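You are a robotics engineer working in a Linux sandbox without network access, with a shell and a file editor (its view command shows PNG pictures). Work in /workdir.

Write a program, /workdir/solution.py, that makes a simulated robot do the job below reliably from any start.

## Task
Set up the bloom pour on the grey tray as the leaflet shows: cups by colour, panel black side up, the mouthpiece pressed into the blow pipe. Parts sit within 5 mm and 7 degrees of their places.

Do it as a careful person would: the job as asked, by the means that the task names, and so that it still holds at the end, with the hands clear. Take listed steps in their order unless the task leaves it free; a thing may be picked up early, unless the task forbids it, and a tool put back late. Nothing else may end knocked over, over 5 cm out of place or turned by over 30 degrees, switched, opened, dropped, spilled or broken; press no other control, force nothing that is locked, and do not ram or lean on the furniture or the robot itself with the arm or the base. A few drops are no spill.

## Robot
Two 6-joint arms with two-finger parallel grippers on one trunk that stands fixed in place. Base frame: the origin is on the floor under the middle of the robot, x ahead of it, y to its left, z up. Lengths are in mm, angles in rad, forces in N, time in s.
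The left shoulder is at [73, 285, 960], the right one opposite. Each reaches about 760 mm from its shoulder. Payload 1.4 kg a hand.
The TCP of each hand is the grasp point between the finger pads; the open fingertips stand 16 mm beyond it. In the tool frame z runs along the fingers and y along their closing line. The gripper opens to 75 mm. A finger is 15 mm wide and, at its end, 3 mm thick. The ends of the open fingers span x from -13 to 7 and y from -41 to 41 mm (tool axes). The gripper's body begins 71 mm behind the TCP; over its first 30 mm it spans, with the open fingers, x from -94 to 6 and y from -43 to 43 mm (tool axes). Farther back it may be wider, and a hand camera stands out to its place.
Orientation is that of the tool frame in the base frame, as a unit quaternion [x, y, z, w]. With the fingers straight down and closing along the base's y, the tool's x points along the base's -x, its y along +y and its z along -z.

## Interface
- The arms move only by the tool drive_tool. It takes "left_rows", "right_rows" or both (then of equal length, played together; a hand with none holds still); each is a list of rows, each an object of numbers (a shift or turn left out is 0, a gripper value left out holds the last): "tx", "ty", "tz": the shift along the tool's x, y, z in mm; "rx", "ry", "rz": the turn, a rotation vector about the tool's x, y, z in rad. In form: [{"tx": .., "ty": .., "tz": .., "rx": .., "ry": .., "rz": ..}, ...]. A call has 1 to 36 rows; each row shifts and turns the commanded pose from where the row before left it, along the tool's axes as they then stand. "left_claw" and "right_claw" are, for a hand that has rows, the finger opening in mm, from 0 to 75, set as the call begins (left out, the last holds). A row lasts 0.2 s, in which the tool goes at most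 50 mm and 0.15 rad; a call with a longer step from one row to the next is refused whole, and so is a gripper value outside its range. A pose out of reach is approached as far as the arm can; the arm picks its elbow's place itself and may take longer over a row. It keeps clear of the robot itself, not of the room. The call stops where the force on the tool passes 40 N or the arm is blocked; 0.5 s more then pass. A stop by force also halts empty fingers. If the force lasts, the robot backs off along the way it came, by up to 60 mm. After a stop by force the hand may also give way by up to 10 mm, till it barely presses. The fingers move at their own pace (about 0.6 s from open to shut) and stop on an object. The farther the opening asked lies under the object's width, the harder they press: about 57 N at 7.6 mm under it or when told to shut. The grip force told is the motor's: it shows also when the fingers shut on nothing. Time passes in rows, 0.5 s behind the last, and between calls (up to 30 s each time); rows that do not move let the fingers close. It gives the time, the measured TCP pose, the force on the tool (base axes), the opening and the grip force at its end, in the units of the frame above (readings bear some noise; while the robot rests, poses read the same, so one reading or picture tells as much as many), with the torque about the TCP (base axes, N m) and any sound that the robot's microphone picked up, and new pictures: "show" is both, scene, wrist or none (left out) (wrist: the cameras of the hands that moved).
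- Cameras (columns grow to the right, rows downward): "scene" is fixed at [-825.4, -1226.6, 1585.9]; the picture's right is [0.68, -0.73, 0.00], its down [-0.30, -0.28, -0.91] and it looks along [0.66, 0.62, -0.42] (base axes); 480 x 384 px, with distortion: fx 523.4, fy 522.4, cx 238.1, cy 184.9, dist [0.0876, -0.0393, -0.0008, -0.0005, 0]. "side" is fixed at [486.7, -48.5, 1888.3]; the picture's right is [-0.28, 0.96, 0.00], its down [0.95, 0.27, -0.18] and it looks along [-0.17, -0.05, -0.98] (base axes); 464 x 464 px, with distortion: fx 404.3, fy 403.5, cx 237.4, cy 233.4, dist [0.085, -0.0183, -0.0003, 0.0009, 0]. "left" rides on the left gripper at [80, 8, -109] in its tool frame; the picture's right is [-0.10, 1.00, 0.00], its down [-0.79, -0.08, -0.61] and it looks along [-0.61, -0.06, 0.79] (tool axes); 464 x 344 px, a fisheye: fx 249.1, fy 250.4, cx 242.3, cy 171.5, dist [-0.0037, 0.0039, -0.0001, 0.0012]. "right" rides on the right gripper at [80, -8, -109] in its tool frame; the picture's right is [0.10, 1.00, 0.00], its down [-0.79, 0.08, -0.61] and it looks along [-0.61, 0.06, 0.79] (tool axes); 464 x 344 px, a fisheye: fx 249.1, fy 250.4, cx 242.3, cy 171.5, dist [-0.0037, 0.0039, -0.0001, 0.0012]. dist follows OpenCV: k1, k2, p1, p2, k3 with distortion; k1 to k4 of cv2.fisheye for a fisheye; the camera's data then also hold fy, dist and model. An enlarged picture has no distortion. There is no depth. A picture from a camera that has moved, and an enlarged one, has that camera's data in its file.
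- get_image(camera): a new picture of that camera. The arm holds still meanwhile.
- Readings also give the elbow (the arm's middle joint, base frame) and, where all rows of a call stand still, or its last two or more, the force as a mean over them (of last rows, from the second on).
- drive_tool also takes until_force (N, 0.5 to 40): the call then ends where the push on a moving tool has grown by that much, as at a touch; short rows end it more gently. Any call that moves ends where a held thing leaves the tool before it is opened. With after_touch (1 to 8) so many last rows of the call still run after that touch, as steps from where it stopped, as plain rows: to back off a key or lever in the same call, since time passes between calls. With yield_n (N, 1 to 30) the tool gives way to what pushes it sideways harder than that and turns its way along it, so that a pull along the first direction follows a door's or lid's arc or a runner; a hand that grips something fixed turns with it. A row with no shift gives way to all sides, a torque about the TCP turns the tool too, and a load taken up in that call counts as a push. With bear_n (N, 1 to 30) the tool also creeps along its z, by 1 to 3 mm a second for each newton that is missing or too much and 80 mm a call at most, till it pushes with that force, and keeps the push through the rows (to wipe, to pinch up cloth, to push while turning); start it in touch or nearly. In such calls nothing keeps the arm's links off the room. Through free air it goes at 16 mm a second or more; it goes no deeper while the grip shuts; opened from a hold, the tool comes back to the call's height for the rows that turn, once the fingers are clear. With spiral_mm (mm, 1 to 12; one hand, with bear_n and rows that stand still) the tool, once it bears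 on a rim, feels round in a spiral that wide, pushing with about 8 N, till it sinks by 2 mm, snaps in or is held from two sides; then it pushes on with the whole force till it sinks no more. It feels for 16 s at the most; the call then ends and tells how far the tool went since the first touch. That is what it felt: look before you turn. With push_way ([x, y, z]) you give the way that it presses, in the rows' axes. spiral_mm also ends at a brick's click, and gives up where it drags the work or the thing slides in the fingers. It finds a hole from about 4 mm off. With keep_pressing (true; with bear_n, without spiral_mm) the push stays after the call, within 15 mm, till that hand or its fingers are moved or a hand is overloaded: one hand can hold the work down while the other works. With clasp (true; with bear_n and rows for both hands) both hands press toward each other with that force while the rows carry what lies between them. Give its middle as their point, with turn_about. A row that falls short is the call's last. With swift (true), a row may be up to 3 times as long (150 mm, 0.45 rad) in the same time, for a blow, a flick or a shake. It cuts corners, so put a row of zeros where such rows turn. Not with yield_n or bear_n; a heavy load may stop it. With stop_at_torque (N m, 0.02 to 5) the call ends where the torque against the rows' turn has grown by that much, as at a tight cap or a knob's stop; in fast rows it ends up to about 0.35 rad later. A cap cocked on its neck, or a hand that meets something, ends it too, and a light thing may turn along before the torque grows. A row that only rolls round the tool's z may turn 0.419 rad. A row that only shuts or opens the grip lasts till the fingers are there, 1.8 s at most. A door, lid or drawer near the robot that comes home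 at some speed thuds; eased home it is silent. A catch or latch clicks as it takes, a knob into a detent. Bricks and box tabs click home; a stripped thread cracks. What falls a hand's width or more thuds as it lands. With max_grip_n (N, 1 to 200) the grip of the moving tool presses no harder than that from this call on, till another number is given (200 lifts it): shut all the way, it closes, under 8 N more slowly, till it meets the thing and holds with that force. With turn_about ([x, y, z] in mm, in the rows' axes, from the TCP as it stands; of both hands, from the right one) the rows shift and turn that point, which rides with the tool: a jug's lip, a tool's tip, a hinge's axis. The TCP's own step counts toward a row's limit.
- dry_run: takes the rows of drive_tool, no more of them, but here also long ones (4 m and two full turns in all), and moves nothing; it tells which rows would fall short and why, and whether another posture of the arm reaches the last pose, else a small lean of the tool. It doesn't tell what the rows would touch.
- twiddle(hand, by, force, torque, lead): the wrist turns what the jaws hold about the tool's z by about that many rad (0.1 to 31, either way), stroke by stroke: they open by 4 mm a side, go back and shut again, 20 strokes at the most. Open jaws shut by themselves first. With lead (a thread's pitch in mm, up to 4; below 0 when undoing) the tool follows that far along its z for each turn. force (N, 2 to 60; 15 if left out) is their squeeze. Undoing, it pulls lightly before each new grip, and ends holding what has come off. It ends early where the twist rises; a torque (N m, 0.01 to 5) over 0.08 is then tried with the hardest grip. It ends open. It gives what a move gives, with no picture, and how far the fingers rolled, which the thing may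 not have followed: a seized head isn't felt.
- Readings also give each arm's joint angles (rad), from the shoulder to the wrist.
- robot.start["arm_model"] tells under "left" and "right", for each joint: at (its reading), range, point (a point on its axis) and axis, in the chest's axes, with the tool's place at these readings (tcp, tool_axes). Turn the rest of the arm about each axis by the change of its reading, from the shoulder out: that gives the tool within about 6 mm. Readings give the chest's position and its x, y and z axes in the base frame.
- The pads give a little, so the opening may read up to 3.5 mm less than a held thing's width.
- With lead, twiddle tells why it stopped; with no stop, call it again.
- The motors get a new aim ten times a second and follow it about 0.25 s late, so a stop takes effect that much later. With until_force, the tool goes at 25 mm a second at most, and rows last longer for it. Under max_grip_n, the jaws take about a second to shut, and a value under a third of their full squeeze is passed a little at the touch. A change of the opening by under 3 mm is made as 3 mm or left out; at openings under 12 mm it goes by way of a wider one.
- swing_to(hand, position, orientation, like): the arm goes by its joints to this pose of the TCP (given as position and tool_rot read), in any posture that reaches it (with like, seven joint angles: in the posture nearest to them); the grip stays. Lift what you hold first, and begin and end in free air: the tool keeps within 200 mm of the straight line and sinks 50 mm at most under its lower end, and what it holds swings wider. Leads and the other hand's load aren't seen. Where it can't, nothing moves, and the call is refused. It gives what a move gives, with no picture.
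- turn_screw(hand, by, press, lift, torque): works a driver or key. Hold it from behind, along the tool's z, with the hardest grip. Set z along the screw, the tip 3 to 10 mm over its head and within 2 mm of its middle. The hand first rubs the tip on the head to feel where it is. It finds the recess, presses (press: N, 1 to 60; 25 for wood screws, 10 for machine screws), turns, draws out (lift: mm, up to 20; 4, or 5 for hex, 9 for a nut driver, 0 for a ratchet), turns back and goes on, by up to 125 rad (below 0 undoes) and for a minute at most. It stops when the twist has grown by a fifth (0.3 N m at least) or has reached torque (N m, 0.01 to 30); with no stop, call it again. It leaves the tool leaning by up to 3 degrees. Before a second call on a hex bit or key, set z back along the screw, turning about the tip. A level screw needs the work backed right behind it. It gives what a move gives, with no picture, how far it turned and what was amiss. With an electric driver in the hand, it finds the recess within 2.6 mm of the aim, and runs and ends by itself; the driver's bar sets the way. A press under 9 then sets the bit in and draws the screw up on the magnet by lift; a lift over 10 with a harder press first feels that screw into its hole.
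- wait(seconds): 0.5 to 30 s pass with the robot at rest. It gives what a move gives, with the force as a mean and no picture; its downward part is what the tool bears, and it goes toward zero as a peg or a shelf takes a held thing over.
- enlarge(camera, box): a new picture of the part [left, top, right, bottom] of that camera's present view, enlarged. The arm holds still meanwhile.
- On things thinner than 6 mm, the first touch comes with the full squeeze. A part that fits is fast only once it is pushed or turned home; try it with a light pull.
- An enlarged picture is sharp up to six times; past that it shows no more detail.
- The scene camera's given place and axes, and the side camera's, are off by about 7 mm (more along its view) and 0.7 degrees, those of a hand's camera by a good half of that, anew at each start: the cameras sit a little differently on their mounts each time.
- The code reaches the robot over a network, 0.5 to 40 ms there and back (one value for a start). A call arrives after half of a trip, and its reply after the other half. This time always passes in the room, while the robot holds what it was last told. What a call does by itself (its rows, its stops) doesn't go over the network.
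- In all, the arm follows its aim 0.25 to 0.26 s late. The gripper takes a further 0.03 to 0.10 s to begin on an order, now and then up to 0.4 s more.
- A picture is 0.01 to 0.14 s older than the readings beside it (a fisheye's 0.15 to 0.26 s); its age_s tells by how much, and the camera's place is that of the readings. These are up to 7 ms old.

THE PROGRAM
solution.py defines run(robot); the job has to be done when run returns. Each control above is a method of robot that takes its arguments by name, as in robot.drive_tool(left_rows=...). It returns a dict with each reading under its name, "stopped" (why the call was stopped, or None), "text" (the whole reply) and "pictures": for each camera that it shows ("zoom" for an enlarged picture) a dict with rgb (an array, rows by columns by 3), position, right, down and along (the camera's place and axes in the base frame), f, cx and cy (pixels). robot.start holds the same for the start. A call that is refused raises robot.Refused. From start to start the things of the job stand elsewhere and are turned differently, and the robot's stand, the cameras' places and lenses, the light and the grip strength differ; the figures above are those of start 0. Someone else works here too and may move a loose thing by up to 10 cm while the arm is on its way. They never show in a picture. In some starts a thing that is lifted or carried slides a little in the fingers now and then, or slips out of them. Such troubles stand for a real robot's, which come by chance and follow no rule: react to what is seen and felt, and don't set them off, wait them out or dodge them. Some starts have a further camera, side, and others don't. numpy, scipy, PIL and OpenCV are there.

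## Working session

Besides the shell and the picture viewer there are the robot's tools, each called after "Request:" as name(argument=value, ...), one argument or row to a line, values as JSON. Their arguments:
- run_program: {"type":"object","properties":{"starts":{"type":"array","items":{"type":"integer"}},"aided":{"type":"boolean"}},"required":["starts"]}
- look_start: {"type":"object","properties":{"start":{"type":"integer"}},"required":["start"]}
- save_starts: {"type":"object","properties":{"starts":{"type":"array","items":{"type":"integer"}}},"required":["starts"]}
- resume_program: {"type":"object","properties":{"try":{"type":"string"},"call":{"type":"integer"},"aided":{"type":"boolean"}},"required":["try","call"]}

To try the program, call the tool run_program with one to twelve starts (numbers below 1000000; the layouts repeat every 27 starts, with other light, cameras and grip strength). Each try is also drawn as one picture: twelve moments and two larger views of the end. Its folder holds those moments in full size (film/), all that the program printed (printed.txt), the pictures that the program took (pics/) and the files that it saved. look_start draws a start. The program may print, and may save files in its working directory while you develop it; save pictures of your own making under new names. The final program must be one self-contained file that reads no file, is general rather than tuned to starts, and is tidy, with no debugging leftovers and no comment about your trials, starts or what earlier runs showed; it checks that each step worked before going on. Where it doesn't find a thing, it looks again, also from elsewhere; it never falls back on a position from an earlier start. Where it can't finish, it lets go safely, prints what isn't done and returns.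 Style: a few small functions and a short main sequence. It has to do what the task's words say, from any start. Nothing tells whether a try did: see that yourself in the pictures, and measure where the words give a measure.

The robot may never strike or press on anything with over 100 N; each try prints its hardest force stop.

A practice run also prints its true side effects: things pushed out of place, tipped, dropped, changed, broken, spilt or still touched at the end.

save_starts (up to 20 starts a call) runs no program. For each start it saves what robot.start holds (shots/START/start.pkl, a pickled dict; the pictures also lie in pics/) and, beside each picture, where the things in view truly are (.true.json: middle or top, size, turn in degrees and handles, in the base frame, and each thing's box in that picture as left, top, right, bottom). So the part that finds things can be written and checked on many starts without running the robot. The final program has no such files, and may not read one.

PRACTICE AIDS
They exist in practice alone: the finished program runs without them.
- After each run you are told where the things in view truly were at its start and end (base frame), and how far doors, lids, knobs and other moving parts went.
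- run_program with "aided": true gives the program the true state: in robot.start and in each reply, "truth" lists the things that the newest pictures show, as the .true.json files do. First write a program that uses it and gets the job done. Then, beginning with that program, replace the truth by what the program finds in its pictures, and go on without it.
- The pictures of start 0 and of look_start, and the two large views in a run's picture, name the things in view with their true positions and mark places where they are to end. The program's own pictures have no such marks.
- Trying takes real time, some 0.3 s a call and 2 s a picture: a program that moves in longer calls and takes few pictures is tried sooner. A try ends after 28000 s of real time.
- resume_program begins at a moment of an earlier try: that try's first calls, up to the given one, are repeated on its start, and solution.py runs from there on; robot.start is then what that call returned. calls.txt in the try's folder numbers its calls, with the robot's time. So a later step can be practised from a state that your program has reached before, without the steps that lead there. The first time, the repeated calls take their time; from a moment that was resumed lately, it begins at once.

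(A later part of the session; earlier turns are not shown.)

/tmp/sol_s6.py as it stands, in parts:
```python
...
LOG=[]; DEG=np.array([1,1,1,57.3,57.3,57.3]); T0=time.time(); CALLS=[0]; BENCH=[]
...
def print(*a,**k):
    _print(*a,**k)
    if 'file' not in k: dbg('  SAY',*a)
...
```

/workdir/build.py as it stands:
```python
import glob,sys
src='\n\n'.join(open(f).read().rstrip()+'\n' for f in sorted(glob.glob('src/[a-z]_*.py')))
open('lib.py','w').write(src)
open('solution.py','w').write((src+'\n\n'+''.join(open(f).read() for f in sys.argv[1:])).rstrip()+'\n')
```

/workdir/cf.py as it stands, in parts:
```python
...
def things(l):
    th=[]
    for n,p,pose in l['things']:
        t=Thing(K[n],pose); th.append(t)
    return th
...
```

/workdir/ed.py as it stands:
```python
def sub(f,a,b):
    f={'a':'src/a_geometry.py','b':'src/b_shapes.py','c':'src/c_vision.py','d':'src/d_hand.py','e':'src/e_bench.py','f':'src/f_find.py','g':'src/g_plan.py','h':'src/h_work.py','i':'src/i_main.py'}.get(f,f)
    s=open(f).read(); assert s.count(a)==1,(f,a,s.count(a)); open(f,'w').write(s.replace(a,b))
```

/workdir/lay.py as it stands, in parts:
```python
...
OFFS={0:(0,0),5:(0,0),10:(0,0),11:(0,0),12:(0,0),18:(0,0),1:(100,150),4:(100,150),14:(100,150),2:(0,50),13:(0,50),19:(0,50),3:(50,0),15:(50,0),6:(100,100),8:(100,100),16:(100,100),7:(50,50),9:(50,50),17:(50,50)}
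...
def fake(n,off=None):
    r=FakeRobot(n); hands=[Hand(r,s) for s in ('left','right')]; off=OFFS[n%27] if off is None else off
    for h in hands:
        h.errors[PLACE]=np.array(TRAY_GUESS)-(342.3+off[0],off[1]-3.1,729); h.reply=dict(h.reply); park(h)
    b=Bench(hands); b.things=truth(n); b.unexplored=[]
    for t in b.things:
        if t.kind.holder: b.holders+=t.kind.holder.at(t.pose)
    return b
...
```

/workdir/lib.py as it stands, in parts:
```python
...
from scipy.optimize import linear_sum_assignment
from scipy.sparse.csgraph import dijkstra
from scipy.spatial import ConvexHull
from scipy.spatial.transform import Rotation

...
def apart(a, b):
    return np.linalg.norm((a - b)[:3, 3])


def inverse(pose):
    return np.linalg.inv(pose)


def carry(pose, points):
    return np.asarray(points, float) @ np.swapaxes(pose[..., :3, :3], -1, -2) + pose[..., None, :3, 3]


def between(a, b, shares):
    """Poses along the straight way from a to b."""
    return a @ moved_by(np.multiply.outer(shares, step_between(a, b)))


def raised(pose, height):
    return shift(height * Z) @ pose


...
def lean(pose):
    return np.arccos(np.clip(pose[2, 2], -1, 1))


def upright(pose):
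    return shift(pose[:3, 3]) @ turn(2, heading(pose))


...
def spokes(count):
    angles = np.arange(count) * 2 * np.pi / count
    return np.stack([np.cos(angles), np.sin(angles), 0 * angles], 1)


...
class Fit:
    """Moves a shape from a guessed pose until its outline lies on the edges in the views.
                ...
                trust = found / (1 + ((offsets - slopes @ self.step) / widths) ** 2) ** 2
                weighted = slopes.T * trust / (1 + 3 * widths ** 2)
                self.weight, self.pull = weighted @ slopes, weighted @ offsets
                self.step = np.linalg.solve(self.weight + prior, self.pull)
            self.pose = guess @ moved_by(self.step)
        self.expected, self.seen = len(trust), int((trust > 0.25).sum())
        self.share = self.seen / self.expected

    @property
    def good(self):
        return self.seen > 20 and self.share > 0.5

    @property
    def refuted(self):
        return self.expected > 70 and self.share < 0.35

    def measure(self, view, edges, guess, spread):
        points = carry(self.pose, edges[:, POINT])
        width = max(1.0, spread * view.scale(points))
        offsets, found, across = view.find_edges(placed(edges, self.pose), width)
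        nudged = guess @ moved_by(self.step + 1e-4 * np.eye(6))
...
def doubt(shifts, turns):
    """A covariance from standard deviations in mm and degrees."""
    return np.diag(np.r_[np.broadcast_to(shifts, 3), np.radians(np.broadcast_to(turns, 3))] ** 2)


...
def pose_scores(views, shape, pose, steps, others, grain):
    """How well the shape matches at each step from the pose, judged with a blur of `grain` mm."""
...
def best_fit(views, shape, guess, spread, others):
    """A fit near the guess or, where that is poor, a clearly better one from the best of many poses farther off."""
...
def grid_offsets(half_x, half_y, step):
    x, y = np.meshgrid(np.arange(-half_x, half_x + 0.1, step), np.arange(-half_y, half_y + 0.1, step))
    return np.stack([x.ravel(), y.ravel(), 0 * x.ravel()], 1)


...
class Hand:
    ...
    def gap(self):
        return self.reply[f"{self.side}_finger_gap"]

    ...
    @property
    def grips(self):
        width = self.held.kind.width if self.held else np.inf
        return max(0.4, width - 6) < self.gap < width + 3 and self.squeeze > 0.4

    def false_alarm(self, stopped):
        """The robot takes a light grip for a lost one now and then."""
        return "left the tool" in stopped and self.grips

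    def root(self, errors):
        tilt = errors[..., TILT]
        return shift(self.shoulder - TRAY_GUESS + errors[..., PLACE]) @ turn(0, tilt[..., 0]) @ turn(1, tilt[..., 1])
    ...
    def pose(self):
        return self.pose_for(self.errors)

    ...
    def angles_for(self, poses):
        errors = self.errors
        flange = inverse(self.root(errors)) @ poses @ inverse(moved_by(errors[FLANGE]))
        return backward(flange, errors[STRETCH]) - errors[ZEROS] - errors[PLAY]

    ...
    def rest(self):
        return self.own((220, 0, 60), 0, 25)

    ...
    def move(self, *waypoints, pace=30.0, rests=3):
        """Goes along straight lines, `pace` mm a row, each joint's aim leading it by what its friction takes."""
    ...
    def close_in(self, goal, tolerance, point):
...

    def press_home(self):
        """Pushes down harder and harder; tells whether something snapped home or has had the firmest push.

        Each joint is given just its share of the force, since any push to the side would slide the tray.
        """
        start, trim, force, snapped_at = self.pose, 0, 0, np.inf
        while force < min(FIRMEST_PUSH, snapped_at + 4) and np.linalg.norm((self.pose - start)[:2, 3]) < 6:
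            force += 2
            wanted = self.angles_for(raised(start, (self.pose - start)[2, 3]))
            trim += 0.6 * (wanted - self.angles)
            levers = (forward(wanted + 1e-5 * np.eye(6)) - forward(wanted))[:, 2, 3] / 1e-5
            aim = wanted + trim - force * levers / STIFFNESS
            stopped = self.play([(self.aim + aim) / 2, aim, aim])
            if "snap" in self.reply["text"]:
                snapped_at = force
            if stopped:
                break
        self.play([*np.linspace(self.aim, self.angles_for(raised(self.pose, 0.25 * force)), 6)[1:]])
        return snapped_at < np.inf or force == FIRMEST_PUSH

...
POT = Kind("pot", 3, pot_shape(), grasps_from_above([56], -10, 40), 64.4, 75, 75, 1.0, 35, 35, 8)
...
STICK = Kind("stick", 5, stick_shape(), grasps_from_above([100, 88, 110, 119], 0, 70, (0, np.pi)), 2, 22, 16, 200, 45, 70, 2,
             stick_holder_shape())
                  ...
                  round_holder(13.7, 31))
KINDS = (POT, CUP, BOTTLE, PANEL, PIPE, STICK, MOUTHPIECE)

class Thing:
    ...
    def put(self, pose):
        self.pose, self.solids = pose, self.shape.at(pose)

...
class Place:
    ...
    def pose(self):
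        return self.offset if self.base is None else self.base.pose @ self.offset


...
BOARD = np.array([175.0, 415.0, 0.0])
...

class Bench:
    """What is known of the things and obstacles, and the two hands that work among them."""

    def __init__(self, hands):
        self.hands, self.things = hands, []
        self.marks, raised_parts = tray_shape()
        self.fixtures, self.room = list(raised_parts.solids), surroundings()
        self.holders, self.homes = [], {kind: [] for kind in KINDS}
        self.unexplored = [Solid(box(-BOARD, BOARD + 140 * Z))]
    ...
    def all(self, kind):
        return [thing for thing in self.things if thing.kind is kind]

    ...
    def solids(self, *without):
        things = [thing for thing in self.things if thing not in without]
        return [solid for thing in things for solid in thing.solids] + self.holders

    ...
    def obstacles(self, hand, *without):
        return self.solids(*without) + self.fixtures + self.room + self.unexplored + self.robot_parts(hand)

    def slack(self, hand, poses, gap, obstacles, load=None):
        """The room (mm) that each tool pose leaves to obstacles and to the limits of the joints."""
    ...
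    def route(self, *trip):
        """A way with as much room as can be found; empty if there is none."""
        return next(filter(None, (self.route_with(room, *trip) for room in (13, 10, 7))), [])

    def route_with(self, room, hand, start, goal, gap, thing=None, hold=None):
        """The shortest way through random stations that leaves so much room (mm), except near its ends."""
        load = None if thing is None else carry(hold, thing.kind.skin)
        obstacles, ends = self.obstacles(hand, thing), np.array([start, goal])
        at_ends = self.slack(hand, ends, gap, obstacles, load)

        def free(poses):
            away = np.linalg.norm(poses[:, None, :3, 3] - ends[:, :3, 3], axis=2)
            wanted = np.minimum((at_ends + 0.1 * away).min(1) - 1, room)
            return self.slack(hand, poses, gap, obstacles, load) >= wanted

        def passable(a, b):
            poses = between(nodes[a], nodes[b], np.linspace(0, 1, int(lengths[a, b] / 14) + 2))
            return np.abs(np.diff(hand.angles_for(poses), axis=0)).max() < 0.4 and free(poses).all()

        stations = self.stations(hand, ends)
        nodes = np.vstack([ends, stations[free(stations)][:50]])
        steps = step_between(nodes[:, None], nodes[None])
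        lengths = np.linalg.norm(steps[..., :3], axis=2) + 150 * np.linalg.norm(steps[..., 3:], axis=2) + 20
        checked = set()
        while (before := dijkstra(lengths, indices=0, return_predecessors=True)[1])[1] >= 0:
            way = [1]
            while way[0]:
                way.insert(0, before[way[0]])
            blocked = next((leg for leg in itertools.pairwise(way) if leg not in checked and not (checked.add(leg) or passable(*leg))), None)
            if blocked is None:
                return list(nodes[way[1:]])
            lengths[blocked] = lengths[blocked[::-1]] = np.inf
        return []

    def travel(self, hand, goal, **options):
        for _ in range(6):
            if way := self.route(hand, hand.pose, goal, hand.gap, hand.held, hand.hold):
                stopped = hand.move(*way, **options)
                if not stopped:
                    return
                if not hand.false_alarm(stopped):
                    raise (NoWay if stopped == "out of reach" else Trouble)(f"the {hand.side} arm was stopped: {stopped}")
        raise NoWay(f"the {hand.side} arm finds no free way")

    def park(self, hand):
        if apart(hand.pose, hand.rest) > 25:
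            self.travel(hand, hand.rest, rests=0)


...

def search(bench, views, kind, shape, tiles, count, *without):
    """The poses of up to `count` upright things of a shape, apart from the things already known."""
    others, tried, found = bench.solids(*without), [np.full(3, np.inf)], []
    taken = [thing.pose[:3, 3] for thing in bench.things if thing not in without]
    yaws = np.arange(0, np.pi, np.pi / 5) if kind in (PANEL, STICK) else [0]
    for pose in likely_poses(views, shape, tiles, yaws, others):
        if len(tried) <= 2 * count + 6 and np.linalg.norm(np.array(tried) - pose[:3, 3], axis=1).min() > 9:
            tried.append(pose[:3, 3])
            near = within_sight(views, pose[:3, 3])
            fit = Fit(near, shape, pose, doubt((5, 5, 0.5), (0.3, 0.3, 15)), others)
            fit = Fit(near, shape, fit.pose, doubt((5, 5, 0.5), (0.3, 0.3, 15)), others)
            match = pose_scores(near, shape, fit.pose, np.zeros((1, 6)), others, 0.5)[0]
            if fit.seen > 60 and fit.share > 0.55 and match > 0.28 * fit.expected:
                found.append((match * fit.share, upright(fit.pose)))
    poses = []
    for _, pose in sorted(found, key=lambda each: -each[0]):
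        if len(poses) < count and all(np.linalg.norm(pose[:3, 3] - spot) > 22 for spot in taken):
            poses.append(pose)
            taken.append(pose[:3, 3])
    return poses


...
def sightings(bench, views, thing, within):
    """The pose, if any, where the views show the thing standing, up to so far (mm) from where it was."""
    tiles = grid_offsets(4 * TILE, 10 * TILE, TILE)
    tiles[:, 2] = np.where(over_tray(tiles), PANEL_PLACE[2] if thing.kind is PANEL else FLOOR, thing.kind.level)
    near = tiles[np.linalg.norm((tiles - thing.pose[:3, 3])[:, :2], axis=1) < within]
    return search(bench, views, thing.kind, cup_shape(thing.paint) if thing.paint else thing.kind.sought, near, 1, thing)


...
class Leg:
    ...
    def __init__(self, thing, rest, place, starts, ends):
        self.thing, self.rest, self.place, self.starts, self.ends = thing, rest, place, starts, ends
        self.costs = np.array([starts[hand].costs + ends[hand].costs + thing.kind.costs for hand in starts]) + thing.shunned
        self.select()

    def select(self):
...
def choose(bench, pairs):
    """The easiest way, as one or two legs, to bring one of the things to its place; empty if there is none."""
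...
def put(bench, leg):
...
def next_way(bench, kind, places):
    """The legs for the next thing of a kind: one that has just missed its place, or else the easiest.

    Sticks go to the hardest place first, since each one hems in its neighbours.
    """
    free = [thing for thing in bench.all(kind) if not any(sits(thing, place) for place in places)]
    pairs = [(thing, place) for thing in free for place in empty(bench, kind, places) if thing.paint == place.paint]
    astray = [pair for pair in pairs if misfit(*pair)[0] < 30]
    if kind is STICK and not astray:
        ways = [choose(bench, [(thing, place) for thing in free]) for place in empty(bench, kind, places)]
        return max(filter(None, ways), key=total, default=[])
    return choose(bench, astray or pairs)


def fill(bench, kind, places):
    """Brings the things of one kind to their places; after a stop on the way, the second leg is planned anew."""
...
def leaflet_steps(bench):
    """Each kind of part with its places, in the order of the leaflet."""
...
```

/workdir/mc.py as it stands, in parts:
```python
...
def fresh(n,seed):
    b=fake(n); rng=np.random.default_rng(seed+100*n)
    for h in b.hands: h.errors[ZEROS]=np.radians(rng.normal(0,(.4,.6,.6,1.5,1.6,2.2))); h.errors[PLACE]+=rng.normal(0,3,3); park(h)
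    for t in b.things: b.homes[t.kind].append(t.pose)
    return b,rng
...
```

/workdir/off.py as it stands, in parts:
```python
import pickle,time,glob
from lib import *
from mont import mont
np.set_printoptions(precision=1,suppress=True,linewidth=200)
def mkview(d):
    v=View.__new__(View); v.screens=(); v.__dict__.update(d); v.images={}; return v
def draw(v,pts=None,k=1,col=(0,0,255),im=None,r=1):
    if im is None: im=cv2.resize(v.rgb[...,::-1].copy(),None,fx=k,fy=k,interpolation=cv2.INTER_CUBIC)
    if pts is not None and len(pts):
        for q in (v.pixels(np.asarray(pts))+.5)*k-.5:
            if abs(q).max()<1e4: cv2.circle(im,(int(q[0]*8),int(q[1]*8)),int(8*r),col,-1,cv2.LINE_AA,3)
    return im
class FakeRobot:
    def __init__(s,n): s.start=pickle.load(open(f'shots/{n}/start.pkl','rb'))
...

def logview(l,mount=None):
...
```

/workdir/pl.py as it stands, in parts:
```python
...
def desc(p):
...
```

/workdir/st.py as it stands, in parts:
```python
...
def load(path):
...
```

```bash
cd /workdir; python - <<'E'
from ed import sub
sub('a','from scipy.sparse.csgraph import dijkstra\nfrom scipy.spatial import ConvexHull\n','from scipy.sparse import csr_array\nfrom scipy.sparse.csgraph import dijkstra\nfrom scipy.spatial import ConvexHull, KDTree\n')
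sub('d','''    @property
    def grips(self):
        width = self.held.kind.width if self.held else np.inf
        return max(0.4, width - 6) < self.gap < width + 3 and self.squeeze > 0.4
''','''    def grips(self):
        """Tells whether the fingers still hold their thing; the reading of a light grip flickers, so it is repeated."""
        if not self.held or not max(0.4, self.held.kind.width - 6) < self.gap < self.held.kind.width + 3:
            return False
        for _ in range(3):
            if self.squeeze > 0.4:
                return True
            self.reply = self.robot.wait(seconds=0.5)
        return False
''')
sub('d','''    def press_home(self):''','''    def thread(self, poses, room):
        """Follows close-set poses, step by step where the room (mm) is narrow; returns why it stopped, if it did."""
        for narrow, part in itertools.groupby(range(len(poses)), lambda k: room[k] < 11):
            part = poses[list(part)]
            if not narrow and (stopped := self.move(*part[::-3][::-1])):
                return stopped
            if narrow and not all(self.close_in(pose, 3, self.hold[:3, 3]) and self.grips() for pose in part):
                return "held up in a narrow place"
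        return None

    def press_home(self):''')
sub('e','''            way = [1]
            while way[0]:
                way.insert(0, before[way[0]])
''','''            way = way_to(1, before)
''')
sub('e','''class Bench:''','''def way_to(node, before):
    """The chain of nodes that ends in this one, given the one before each."""
    return way_to(before[node], before) + [node] if before[node] >= 0 else [node]


class Bench:''')
sub('e','''    def travel(self, hand, goal, **options):
        for _ in range(6):
            if way := self.route(hand, hand.pose, goal, hand.gap, hand.held, hand.hold):
                stopped = hand.move(*way, **options)
                if not stopped:
                    return
                if not hand.false_alarm(stopped):
                    raise (NoWay if stopped == "out of reach" else Trouble)(f"the {hand.side} arm was stopped: {stopped}")
''','''    def low_route(self, hand, goal):
        """Poses, and the room at each, that take a held pot over the clear ground between the things; none if it is hemmed in.

        A tapered pot pops out of the fingers when it slides, and from this height it lands on its feet.
        """
        ends = (np.array([hand.pose, goal]) @ hand.hold)[:, :3, 3] * (1, 1, 0)
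        cells = grid_offsets(*BOARD[:2] - 25, 5)
        away = np.linalg.norm(cells[:, None] - ends, axis=2)
        near = away.sum(1) < away.sum(1).min() + 170
        cells, away = cells[near], away[near]
        poses = between(hand.pose, goal, away[:, 0] / away.sum(1))
        poses[:, :3, 3] += cells + POT.lift * Z - (poses @ hand.hold)[:, :3, 3]
        room = self.slack(hand, poses, hand.gap, self.obstacles(hand, hand.held), carry(hand.hold, POT_HULL)).clip(0.1)
        a, b = KDTree(cells).query_pairs(12, output_type="ndarray").T
        costs = csr_array((np.linalg.norm(cells[a] - cells[b], axis=1) / np.minimum(room[a], room[b]) ** 2, (a, b)), (len(cells),) * 2)
        first, last = away.argmin(0)
        way = way_to(last, dijkstra(costs, directed=False, indices=first, return_predecessors=True)[1])[1:]
        if len(way) > 2 and room[way[2:]].min() > 3:
            return np.array([*poses[way[:-1]], goal]), room[way]
        return None

    def travel(self, hand, goal, **options):
        for _ in range(6):
            if hand.held and hand.held.kind is POT and (way := self.low_route(hand, goal)):
                stopped = hand.thread(*way)
            elif way := self.route(hand, hand.pose, goal, hand.gap, hand.held, hand.hold):
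                stopped = hand.move(*way, **options)
            else:
                continue
            if not stopped:
                return
            if not hand.false_alarm(stopped):
                raise (NoWay if stopped == "out of reach" else Trouble)(f"the {hand.side} arm was stopped: {stopped}")
''')
sub('e','''KINDS = (POT,''','''POT_HULL = np.vstack([np.interp(z, (0, 11, 60), (47, 40, 31)) * spokes(28) + z * Z for z in range(0, 61, 6)])
KINDS = (POT,''')
sub('h','''    Sticks go to the hardest place first, since each one hems in its neighbours.
''','''    Sticks go to the hardest place first and pots to the innermost, since each one hems in its neighbours.
''')
sub('h','''    if kind is STICK and not astray:''','''    if kind is POT and not astray:
        return choose(bench, [pair for pair in pairs if pair[1] is pairs[0][1]])
    if kind is STICK and not astray:''')
sub('g','''        self.costs = np.array([starts[hand].costs + ends[hand].costs + thing.kind.costs for hand in starts]) + thing.shunned
''','''        self.costs = np.array([starts[hand].costs + ends[hand].costs + thing.kind.costs for hand in starts]) + thing.shunned
        self.costs += apart(rest, place.pose) / 40 if thing.kind is POT else 0
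''')
import re
for f in ('d_hand','h_work','e_bench','f_find','i_main'):
    s=open(f'src/{f}.py').read(); s=re.sub(r'\.grips\b(?!\()','.grips()',s); open(f'src/{f}.py','w').write(s)
E
grep -n "def apart" -A4 src/a_geometry.py; grep -n "def upright" -A4 src/a_geometry.py; python build.py; cat lay.py | head -40; cat > lr.py <<'E'
from mc import *
import lib
def job(n):
    b,rng=fresh(n,0); out=[]
    for kind,places in leaflet_steps(b)[:2]:
        for p in places:
            t=[t for t in b.all(kind) if t.place is None and t.paint==p.paint][0]; t.put(p.pose); t.place=p
    def bring(b,leg):
        h,t=leg.hand,leg.thing; h.angles=h.angles_for(raised(leg.rest@leg.take,35)); h.held,h.hold=t,inverse(leg.grasp); h.reply=dict(h.reply); h.reply[h.side+'_finger_gap']=64
        t0=time.time(); w=b.low_route(h,raised(leg.place.pose@leg.leave,26)); dt=time.time()-t0
        out.append(f"{t.pose[:2,3].round()}>{leg.place.pose[:2,3]} {desc(leg)} "+(f"n{len(w[0])} min{w[1].min():.1f} narrow{(w[1]<11).sum()} t{dt:.1f}" if w else 'HIGH'))
        h.held=None; park(h); t.put(leg.place.pose); t.place=leg.place; return True
    lib.bring=bring; lib.fill(b,*leaflet_steps(b)[2]); print(n,*out,sep=' | ',flush=True)
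for n in sys.argv[1:]: job(int(n))
E
python lr.py 0 1 2 3 5 6 7 9 2>&1 | sed 's/\. / /g; s/\.\]/]/g; s/  */ /g'
```

```text
80:def apart(a, b):
81-    return np.linalg.norm((a - b)[:3, 3])
82-
83-
84-def inverse(pose):
113:def upright(pose):
114-    return shift(pose[:3, 3]) @ turn(2, heading(pose))
115-
116-
117-def pointing(yaw, pitch):
from off import *
import json
OFFS={0:(0,0),5:(0,0),10:(0,0),11:(0,0),12:(0,0),18:(0,0),1:(100,150),4:(100,150),14:(100,150),2:(0,50),13:(0,50),19:(0,50),3:(50,0),15:(50,0),6:(100,100),8:(100,100),16:(100,100),7:(50,50),9:(50,50),17:(50,50)}
def truth(n):
    T={}
    for f in glob.glob(f'shots/{n}/pics/*.true.json'):
        for t in json.load(open(f))['things']: T[(t['name'],tuple(t['centre']))]=t
    o=np.array([342.3+OFFS[n%27][0],OFFS[n%27][1]-3.1,0]); out=[]
    for (k,c),t in sorted(T.items()):
        p=np.array(c)-o; p[2]=0; kind=[K for K in (CUP,BOTTLE,POT,PANEL,STICK,PIPE) if K.name in k][0]
        yaw=np.radians(t['yaw'])+(np.pi/2 if kind in (CUP,PANEL) else 0)
        if kind is PANEL: p[2]=55
        th=Thing(kind,shift(p)@turn(2,yaw))
        if kind is CUP: th.paint=k.split()[1]
        out.append(th)
    for K,ps in ((STICK,[(140.7,-191.9-41*k,0) for k in range(5)]),(PIPE,[(34.7,-391.9,0)]),(MOUTHPIECE,[(110,-399.3,0)])):
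        out=[t for t in out if t.kind is not K]+[Thing(K,shift(p)) for p in ps]
    return out
def fake(n,off=None):
    r=FakeRobot(n); hands=[Hand(r,s) for s in ('left','right')]; off=OFFS[n%27] if off is None else off
    for h in hands:
        h.errors[PLACE]=np.array(TRAY_GUESS)-(342.3+off[0],off[1]-3.1,729); h.reply=dict(h.reply); park(h)
    b=Bench(hands); b.things=truth(n); b.unexplored=[]
    for t in b.things:
        if t.kind.holder: b.holders+=t.kind.holder.at(t.pose)
    return b
def park(h): h.angles=h.angles_for(h.root(h.errors)@shift((220,0,60))@pointing(0,np.radians(25)))
0 | [130 239]>[6 0] l[4+3 y-11 p0] n39 min4.4 narrow9 t0.9 | [ 45 -297]>[-82 -54] r[4+4 y85 p10] n27 min15.9 narrow0 t1.0 | [100 365]>[-82 54] l[4+3 y-15 p0] n40 min4.5 narrow9 t1.4
1 | [100 240]>[6 0] l[4+3 y-70 p0] n37 min4.4 narrow10 t0.8 | [ 45 -297]>[-82 -54] r[4+4 y130 p0] n27 min15.8 narrow0 t0.5 | [125 378]>[-82 54] l[4+4 y70 p40] n44 min4.3 narrow10 t1.2
2 | [100 240]>[6 0] l[4+3 y5 p0] n37 min4.2 narrow10 t0.9 | [ 45 -297]>[-82 -54] r[4+4 y85 p10] n27 min15.9 narrow0 t0.8 | [100 365]>[-82 54] l[4+3 y-15 p0] n40 min4.5 narrow9 t1.4
3 | [100 240]>[6 0] l[4+3 y5 p0] n37 min4.2 narrow10 t0.7 | [ 45 -297]>[-82 -54] r[4+3 y85 p10] n27 min15.9 narrow0 t0.8 | [100 365]>[-82 54] l[4+3 y-15 p0] n40 min4.5 narrow9 t1.3
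5 | [ 85 247]>[6 0] l[3+3 y14 p0] n37 min4.3 narrow10 t1.0 | [ 45 -297]>[-82 -54] r[4+3 y85 p10] n27 min15.9 narrow0 t1.0 | [100 365]>[-82 54] l[4+3 y-15 p0] n40 min4.5 narrow9 t1.3
6 | [100 240]>[6 0] l[4+3 y-70 p0] n37 min4.4 narrow10 t0.7 | [ 43 -276]>[-82 -54] r[4+3 y124 p0] n28 min16.0 narrow0 t0.4 | [ 80 380]>[-82 54] l[4+4 y73 p40] n43 min4.4 narrow10 t1.1
7 | [100 240]>[6 0] l[4+3 y5 p0] n37 min4.2 narrow10 t0.8 | [ 45 -297]>[-82 -54] r[4+3 y85 p10] n27 min15.9 narrow0 t0.7 | [100 365]>[-82 54] l[4+3 y-15 p0] n40 min4.5 narrow9 t1.3
9 | [149 247]>[6 0] l[4+3 y1 p10] n43 min4.2 narrow10 t0.8 | [ 45 -297]>[-82 -54] r[4+3 y85 p10] n27 min15.9 narrow0 t0.7 | [100 365]>[-82 54] l[4+3 y-15 p0] n41 min4.4 narrow10 t1.2
```

```bash
cd /workdir; python - <<'E'
from ed import sub
sub('e','room[way[2:]].min() > 3:','room[way[2:]].min() > 2:')
sub('f','''def search(bench, views, kind, shape, tiles, count, *without):
    """The poses of up to `count` upright things of a shape, apart from the things already known."""
    others, tried, found = bench.solids(*without), [np.full(3, np.inf)], []
    taken = [thing.pose[:3, 3] for thing in bench.things if thing not in without]
''','''STANDING, PROPPED = doubt((5, 5, 0.5), (0.3, 0.3, 15)), doubt((3, 3, 2.5), (3.5, 3.5, 1))


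def search(bench, views, kind, shape, tiles, count, *lost):
    """The poses of up to `count` standing things of a shape, apart from the known ones; a lost one may stand on something."""
    others, tried, found = bench.solids(*lost), [np.full(3, np.inf)], []
    taken = [thing.pose[:3, 3] for thing in bench.things if thing not in lost]
''')
sub('f','''            fit = Fit(near, shape, pose, doubt((5, 5, 0.5), (0.3, 0.3, 15)), others)
            fit = Fit(near, shape, fit.pose, doubt((5, 5, 0.5), (0.3, 0.3, 15)), others)
            match = pose_scores(near, shape, fit.pose, np.zeros((1, 6)), others, 0.5)[0]
            if fit.seen > 60 and fit.share > 0.55 and match > 0.28 * fit.expected:
                found.append((match * fit.share, upright(fit.pose)))
''','''            fits = [Fit(near, shape, Fit(near, shape, pose, STANDING, others).pose, STANDING, others)]
            if lost and not kind.holder and len(tried) < 5:
                fits.append(Fit(near, shape, best_fit(near, shape, raised(pose, 5), PROPPED, others).pose, PROPPED, others))
            for fit, pose, trust in zip(fits, (upright(fits[0].pose), fits[-1].pose), (1, 0.8)):
                match = pose_scores(near, shape, fit.pose, np.zeros((1, 6)), others, 0.5)[0]
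                if fit.seen > 60 and fit.share > 0.55 and match > 0.28 * fit.expected:
                    found.append((match * fit.share * trust, pose))
''')
E
python build.py; cat > tl.py <<'E'
from lay import *
import sys
run,n=sys.argv[1],int(sys.argv[2]); LOG=pickle.load(open(f'runs/{run}/log.pkl','rb'))[0]; K={k.name:k for k in KINDS}
idx=[i for i,l in enumerate(LOG) if 'relocate' in l['tag']][:3]; b=fake(n); b.things=[]
for k,p,pose in LOG[idx[0]]['things']:
    t=Thing(K[k],pose); t.paint=p; b.things.append(t)
t=min(b.all(POT),key=lambda t:np.linalg.norm(t.pose[:2,3])); print(idx,t.pose[:3,3])
for m in (2,3):
    t0=time.time(); V=[logview(LOG[i]) for i in idx[:m]]
    for p in sightings(b,V,t,170): print(m,carry(p,[30*Z])[0]+(342.3+OFFS[n][0],OFFS[n][1]-3.1,729),np.degrees(lean(p)).round(1),round(time.time()-t0))
E
python tl.py 063_start13 13; python tl.py 063_start5 5
```

```text
[25, 26, 27] [-35.  55.   5.]
[25, 26, 27] [-35.  55.   5.]
```

```bash
cd /workdir && ls && wc -l src/*.py && cat mk.sh && cat tl.py
```

```text
an1.py
an2.py
an3.py
an4.py
an5.py
an6.py
an7.py
an8.py
an9.py
ba.pkl
ba.py
ba2.py
bak
build.py
cf.py
dt.py
dt2.py
dt3.py
dt4.py
e1.py
e2.py
e3.py
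e4.py
e5.py
e50.py
ed.py
edge0.py
el.py
el2.py
exp_base.py
ff.pkl
ff.py
ff2.py
fg.py
fg2.py
fg3.py
fr.pkl
fr.py
fr2.py
gd.py
gd2.py
gd3.py
gd4.py
gd5.py
gd6.py
guard.pkl
kin.py
ks.py
lay.py
lc.sh
lf.py
lg.sh
lib.py
lk.sh
lr.py
mc.py
mj.py
mk.sh
mk2.py
mont.py
mv.py
ob.py
ob2.py
ob3.py
off.py
pics
pl.py
pl2.py
pl3.py
pl4.py
pl5.py
pl6.py
pn.py
poses.pkl
pp.py
pr.py
q1.py
q2.py
q3.py
q4.py
rim.py
rs.py
runs
sh.py
sh2.py
shots
sl.py
solution.py
sq.py
sq2.py
src
st.py
start0
t1.py
t2.py
t3.py
tl.py
tr.py
v
vis0.py
why.py
x
  163 src/a_geometry.py
  265 src/b_shapes.py
  192 src/c_vision.py
  328 src/d_hand.py
  288 src/e_bench.py
  314 src/f_find.py
  117 src/g_plan.py
  191 src/h_work.py
   60 src/i_main.py
 1918 total
#!/bin/bash
# mk.sh STATE|None "steps"
cd /workdir
S=$1; [ "$S" != None ] && S="'/workdir/runs/$1'"
sed -i "s#^STATE=.*#STATE=$S#; s#^STEPS=.*#STEPS=[$2]#" x/s2.py
python build.py x/dbg.py x/s2.py; date
from lay import *
import sys
run,n=sys.argv[1],int(sys.argv[2]); LOG=pickle.load(open(f'runs/{run}/log.pkl','rb'))[0]; K={k.name:k for k in KINDS}
idx=[i for i,l in enumerate(LOG) if 'relocate' in l['tag']][:3]; b=fake(n); b.things=[]
for k,p,pose in LOG[idx[0]]['things']:
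    t=Thing(K[k],pose); t.paint=p; b.things.append(t)
t=min(b.all(POT),key=lambda t:np.linalg.norm(t.pose[:2,3])); print(idx,t.pose[:3,3])
for m in (2,3):
    t0=time.time(); V=[logview(LOG[i]) for i in idx[:m]]
    for p in sightings(b,V,t,170): print(m,carry(p,[30*Z])[0]+(342.3+OFFS[n][0],OFFS[n][1]-3.1,729),np.degrees(lean(p)).round(1),round(time.time()-t0))
```

```bash
cd /workdir && cat src/f_find.py
```

```text
# ---------------------------------------------------------------- looking, and finding the tray and the parts

def find_tray(bench, hand):
    """Finds the tray under the hand, and so gives the arm's model its first correction."""
    for position, yaw in (((220, -200, 40), -20), ((280, -260, 50), -40), ((200, -120, 50), 0)):
        hand.move(hand.own(position, yaw, 0))
        if not hand.find_fingers():
            continue
        view, offsets, guesses = hand.picture(), grid_offsets(140, 180, 5), []
        for turned in turn(2, np.radians(np.arange(-12, 13, 3))):
            scores = match_scores(view, placed(bench.marks.outline(view.pose[:3, 3])[::4], turned), 3, offsets)
            guesses.append((scores.max(), shift(offsets[scores.argmax()]) @ turned))
        pose = max(guesses, key=lambda guess: guess[0])[1]
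        for _ in range(2):
            fit = Fit([view], bench.marks, pose, doubt(20, 5), (), WIDE)
            pose = fit.pose
        if fit.seen > 150 and fit.share > 0.55:
            weight, camera = np.linalg.inv(doubt(3, 1)), inverse(pose) @ view.pose
            for k in range(4):
                hand.learn(weight, weight @ step_between(np.eye(4), hand.camera @ inverse(camera)), doubt(8 / 2 ** k, 3 / 2 ** k))
            hand.calibrate([view], bench.marks, (), FIT_NOISE)
            return
    raise Trouble("the tray was not found")


def glance(bench, hand, points=None):
    """The hand's picture, or its part round some points, with all that the robot itself screens."""
    view = hand.picture(points)
    view.screens += [solid.at(inverse(view.pose)) for solid in bench.robot_parts(hand)]
    return view


def look(bench, hand, points=np.zeros((0, 3))):
    """A picture, and an enlargement of the points if it shows them.

    The arm's model is corrected by the tray's marks and, where few of them show, by the things that stand about.
    """
    views = [glance(bench, hand)]
    if len(shown := points[views[0].holds(views[0].pixels(points), -10)]) > 1:
        views.append(glance(bench, hand, shown))
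    bench.follow_loads()
    fit = hand.calibrate(views, bench.marks, bench.solids(), FIT_NOISE)
    if not fit.good or fit.seen < 180:
        bench.follow_loads()
        standing = [thing for thing in bench.things if thing.kind in (CUP, POT, BOTTLE) and thing.steady]
        hand.calibrate(views[:1], together(standing), bench.solids(*standing) + bench.fixtures, doubt(0.8, 0.15))
    for view in views:
        view.pose = hand.camera
    bench.follow_loads()
    return views


def together(things):
    shape = Shape()
    for thing in things:
        shape.add(thing.shape, thing.pose)
    return shape


SIGHT = np.array([-0.34, 0.0, 0.94])


def go_to_see(bench, hand, points, distance, earlier=(), *without):
    """Takes the hand to where it sees the points and the tray well, away from the places of earlier views."""
    middle = np.mean(points, 0)
    turns = np.array([pointing(yaw, pitch) for yaw in ALL_ROUND for pitch in np.radians((-30, -15, 0, 15, 30, 45))])
    poses = np.vstack([shift(middle) @ turns @ shift(-share * distance * SIGHT - hand.mount[:3, 3]) for share in (0.85, 1, 1.2)])
    poses = poses[bench.slack(hand, poses, hand.gap, bench.obstacles(hand)) > 10]
    marks, solids, costs = bench.marks.outline(900 * Z)[::12, POINT], bench.solids(*without) + bench.robot_parts(hand), []
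    for pose in poses:
        hand.lens.pose = pose @ hand.mount
        eye = hand.lens.pose[:3, 3]
        shown, tray = (np.mean(hand.lens.shows(each, 10) & ~hidden(each, eye, solids, 0)) for each in (points, marks))
        sameness = sum(np.exp(-np.linalg.norm(eye - view.pose[:3, 3]) / 90) for view in earlier)
        effort = np.linalg.norm(step_between(hand.pose, pose) * np.repeat((1, 150), 3)) / 1500
        slant = 1 - unit(eye - middle)[2]
        costs.append(2 * sameness + effort + 2 * slant + np.linalg.norm(eye - middle) / distance - 2 * min(0.4, tray) - 3 * shown)
    for pose in poses[np.argsort(costs)[:5]]:
        try:
            bench.travel(hand, pose)
        except NoWay:
            continue
        return
    raise NoWay(f"the {hand.side} arm finds no place to look from")


def look_over(bench, hand, spot, half, earlier, *without):
    """A picture of a square of the board."""
    go_to_see(bench, hand, patch(spot, half), 220 + half, earlier, *without)
    return look(bench, hand)[0]


def patch(middle, half):
    return grid_offsets(half, half, half / 2) + (*middle[:2], 20)


def explore(bench, hand):
    """Calibrates the arm over the tray, and returns views of its side of the board."""
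    find_tray(bench, hand)
    views = []
    for x, y in ((0, 0), (0, 60), (-60, 290), (60, 290), (-60, 310), (80, 310)):
        views.append(look_over(bench, hand, (x, y * hand.sign), 105, views))
    bench.park(hand)
    return views


TILE = 45


def within_sight(views, point):
    return [view for view in views if np.linalg.norm(view.pose[:3, 3] - point) < 520]


def likely_poses(views, shape, tiles, yaws, others):
    """For each tile and yaw the pose where the shape matches the views best; the best come first."""
    offsets, guesses = grid_offsets(TILE // 2 - 1, TILE // 2 - 1, 3), []
    for tile, yaw in itertools.product(tiles, yaws):
        pose, scores = shift(tile) @ turn(2, yaw), np.zeros(len(offsets))
        for view in within_sight(views, tile):
            edges = visible_edges(view, shape, pose, others)
            sparse = edges[::len(edges) // 60 + 1]
            if len(edges):
                scores += match_scores(view, placed(sparse, pose), 2, offsets) * len(edges) / len(sparse)
        guesses.append((-scores.max(), shift(offsets[scores.argmax()]) @ pose))
    return [pose for _, pose in sorted(guesses, key=lambda guess: guess[0])]


STANDING, PROPPED = doubt((5, 5, 0.5), (0.3, 0.3, 15)), doubt((3, 3, 2.5), (3.5, 3.5, 1))


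def search(bench, views, kind, shape, tiles, count, *lost):
    """The poses of up to `count` standing things of a shape, apart from the known ones; a lost one may stand on something."""
    others, tried, found = bench.solids(*lost), [np.full(3, np.inf)], []
    taken = [thing.pose[:3, 3] for thing in bench.things if thing not in lost]
    yaws = np.arange(0, np.pi, np.pi / 5) if kind in (PANEL, STICK) else [0]
    for pose in likely_poses(views, shape, tiles, yaws, others):
        if len(tried) <= 2 * count + 6 and np.linalg.norm(np.array(tried) - pose[:3, 3], axis=1).min() > 9:
            tried.append(pose[:3, 3])
            near = within_sight(views, pose[:3, 3])
            fits = [Fit(near, shape, Fit(near, shape, pose, STANDING, others).pose, STANDING, others)]
            if lost and not kind.holder and len(tried) < 5:
                fits.append(Fit(near, shape, best_fit(near, shape, raised(pose, 5), PROPPED, others).pose, PROPPED, others))
            for fit, pose, trust in zip(fits, (upright(fits[0].pose), fits[-1].pose), (1, 0.8)):
                match = pose_scores(near, shape, fit.pose, np.zeros((1, 6)), others, 0.5)[0]
                if fit.seen > 60 and fit.share > 0.55 and match > 0.28 * fit.expected:
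                    found.append((match * fit.share * trust, pose))
    poses = []
    for _, pose in sorted(found, key=lambda each: -each[0]):
        if len(poses) < count and all(np.linalg.norm(pose[:3, 3] - spot) > 22 for spot in taken):
            poses.append(pose)
            taken.append(pose[:3, 3])
    return poses


LID_COLOURS = {"yellow": (0.9, 0.9, 0.2), "pink": (0.85, 0.2, 0.45), "purple": (0.4, 0.25, 0.75),
               "white": (1, 1, 1), "black": (0.2, 0.2, 0.2)}


def lid_colour(bench, views, cup):
    """The colour of the lid's middle against its white rim, from the views that glint least."""
    ratios = []
    for view in within_sight(views, cup.pose[:3, 3]):
        circles = [carry(cup.pose, radius * spokes(24) + 50 * Z) for radius in (15.5, 22)]
        shown = view.shows(circles[1]) & ~hidden(circles[1], view.pose[:3, 3], bench.solids(cup), 1)
        if shown.mean() > 0.6:
            middle, rim = (np.median(view.colours(view.pixels(circle[shown])), 0) for circle in circles)
            ratios.append(middle / rim)
    return np.percentile(ratios, 25, axis=0) if ratios else np.full(3, 0.6)


def with_slot_found(views, pose, others):
    """The pose of a cup, turned to where the views from above show its slot."""
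    steps = np.outer(np.radians(sorted(range(-90, 90, 3), key=abs)), np.r_[0, 0, 0, Z])
    steep = [view for view in views if unit(view.pose[:3, 3] - carry(pose, [50 * Z])[0])[2] > 0.3]
    return pose @ moved_by(steps[pose_scores(steep, slot_shape(), pose, steps, others, 0.8).argmax()])


def name_cups(bench, views):
    cups = bench.all(CUP)
    colours = np.array([lid_colour(bench, views, cup) for cup in cups])
    for k, paint in zip(*linear_sum_assignment(((colours[:, None] - list(LID_COLOURS.values())) ** 2).sum(2))):
        cup = cups[k]
        cup.paint = list(LID_COLOURS)[paint]
        cup.shape = cup_shape(cup.paint, slot=True)
        cup.put(with_slot_found(within_sight(views, cup.pose[:3, 3]), cup.pose, bench.solids(cup)))


def reconcile(bench, views):
    """Lets the views and the things found in them correct each other."""
    landmarks = together(bench.things).add(bench.marks)
    for view in views:
        if (fit := Fit([view], landmarks, np.eye(4), doubt(2, 0.4), bench.holders)).good:
            view.pose = inverse(fit.pose) @ view.pose
    for thing in bench.things:
        near = within_sight(views, thing.pose[:3, 3])
        if thing.kind is STICK:
            follow_holder(bench, near, thing)
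        elif (fit := Fit(near, thing.shape, thing.pose, doubt((2, 2, 0.2), (0.2, 0.2, 4)), bench.solids(thing))).good:
            thing.put(upright(fit.pose))


def find_things(bench, views, tiles):
    """Adds the things that are still missing, as far as the views show them; tells whether all are there."""
    for kind in KINDS * 2:
        if (missing := kind.count - len(bench.all(kind))):
            for pose in search(bench, views, kind, kind.sought, tiles + kind.level * Z, missing):
                bench.add(Thing(kind, pose))
            reconcile(bench, views)
    return all(len(bench.all(kind)) == kind.count for kind in KINDS)


def survey(bench):
    """Finds the tray and every part, with more views of the board for as long as a part is missing."""
    views = [view for hand in bench.hands for view in explore(bench, hand)]
    tiles = grid_offsets(4 * TILE, 10 * TILE, TILE)
    beside_tray = tiles[np.abs(tiles[:, 1]) > 150]
    for y in (380, 230, 300, 80, None):
        if find_things(bench, views, beside_tray if y == 380 else tiles):
            name_cups(bench, views)
            bench.unexplored = []
            return
        for hand in bench.hands if y else ():
            for x in (-100, 100):
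                views.append(look_over(bench, hand, (x, y * hand.sign), 70, views))
            bench.park(hand)
    raise Trouble("not found: " + ", ".join(kind.name for kind in KINDS if len(bench.all(kind)) < kind.count))


# ---------------------------------------------------------------- keeping track of the parts

def outline_points(thing):
    return carry(thing.pose, thing.kind.skin)


def follow_holder(bench, views, stick):
    """A stick's own outline tells little of its turn, but the holder that it stands in does."""
    foot = carry(stick.pose, [15 * Z])
    others = [solid for solid in bench.solids() if solid.distance(foot)[0] > 0 or solid in stick.solids]
    fit = best_fit(views, STICK.holder, upright(stick.pose), doubt((2.5, 2.5, 1), (0.3, 0.3, 6)), others)
    if fit.good:
        stick.put(upright(fit.pose))


def refit(bench, views, thing):
    """Measures a resting thing anew, near where it was; returns the fit."""
    others, wobble = bench.solids(thing) + bench.fixtures, thing.kind.wobble
    if thing.kind is STICK and not (thing.place and thing.place.base):
        follow_holder(bench, views, thing)
    spread = doubt((2.5, 2.5, 1), (wobble, wobble, 0.7 if thing.kind is STICK else 5))
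    fit = best_fit(views, thing.shape, thing.pose, spread, others)
    if fit.good and thing.kind is CUP:
        turned = with_slot_found(views, fit.pose, others)
        fit = Fit(views, thing.shape, turned, doubt(1, (0.2, 0.2, 4)), others)
    if fit.good:
        thing.put(fit.pose)
        thing.steady = True
    return fit


def measure_hold(bench, views, hand):
    """Measures how the thing sits in the fingers.

    It can slide along the pads and swing about their line, which shows only as long as its foot is in the picture.
    """
    thing = hand.held
    squeeze = np.diag([1, 0.95 if thing.kind is POT else 1, 1, 1])
    shape = Shape().add(thing.shape, squeeze @ hand.hold)
    free = 1 if hand.sees(hand.hold[:3, 3]) else 0.1
    spread = doubt(3, 1.2) if thing.kind is PANEL else doubt((1.5 * free, 0.6, 1.5 * free), (0.8, 2.5 * free, 1))
    fit = best_fit(views, shape, hand.pose, spread, bench.solids(thing) + bench.fixtures)
    if fit.good:
        hand.hold = inverse(hand.pose) @ fit.pose @ hand.hold
        thing.put(hand.pose @ hand.hold)
    return fit


def is_gone(bench, views, thing):
    spread = doubt(1.5, (thing.kind.wobble, thing.kind.wobble, 0.5))
    return best_fit(views, thing.shape, thing.pose, spread, bench.solids(thing) + bench.fixtures).refuted


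def sightings(bench, views, thing, within):
    """The pose, if any, where the views show the thing standing, up to so far (mm) from where it was."""
    tiles = grid_offsets(4 * TILE, 10 * TILE, TILE)
    tiles[:, 2] = np.where(over_tray(tiles), PANEL_PLACE[2] if thing.kind is PANEL else FLOOR, thing.kind.level)
    near = tiles[np.linalg.norm((tiles - thing.pose[:3, 3])[:, :2], axis=1) < within]
    return search(bench, views, thing.kind, cup_shape(thing.paint) if thing.paint else thing.kind.sought, near, 1, thing)


def found_at(bench, views, thing, pose):
    last = thing.pose
    thing.put(pose)
    if refit(bench, views, thing).good:
        thing.place = thing.place if pose is last else None
        return True
    thing.put(last)
    return False


def relocate(bench, thing, *hints):
    """Looks for a thing that was not seen where it should be: there and around first, then all over the board."""
    spot, views, thing.steady = thing.pose[:3, 3] * (1, 1, 0), [], False
    bench.unexplored = [Solid(box(spot - (130, 130, 0), spot + (130, 130, thing.kind.level + np.ptp(thing.kind.corners[:, 2]))))]
    hands = sorted(bench.hands, key=lambda hand: -hand.sign * spot[1])
    looks = [(hands[0], spot)] * 3 + [(hand, (x, y * hand.sign)) for hand in hands for y in (300, 60) for x in (-70, 70)]
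    for count, (hand, at) in enumerate(looks):
        bench.park(bench.other(hand))
        views.append(look_over(bench, hand, at, 100, views, thing))
        if (any(found_at(bench, views, thing, pose) for pose in hints or [thing.pose])
                or count and any(found_at(bench, views, thing, pose) for pose in sightings(bench, views, thing, 170 if count < 3 else 1000))
                or count == 2 and thing.place and not is_gone(bench, views, thing)):
            bench.unexplored = []
            return
    raise Lost(f"the {thing} was not found again")
```

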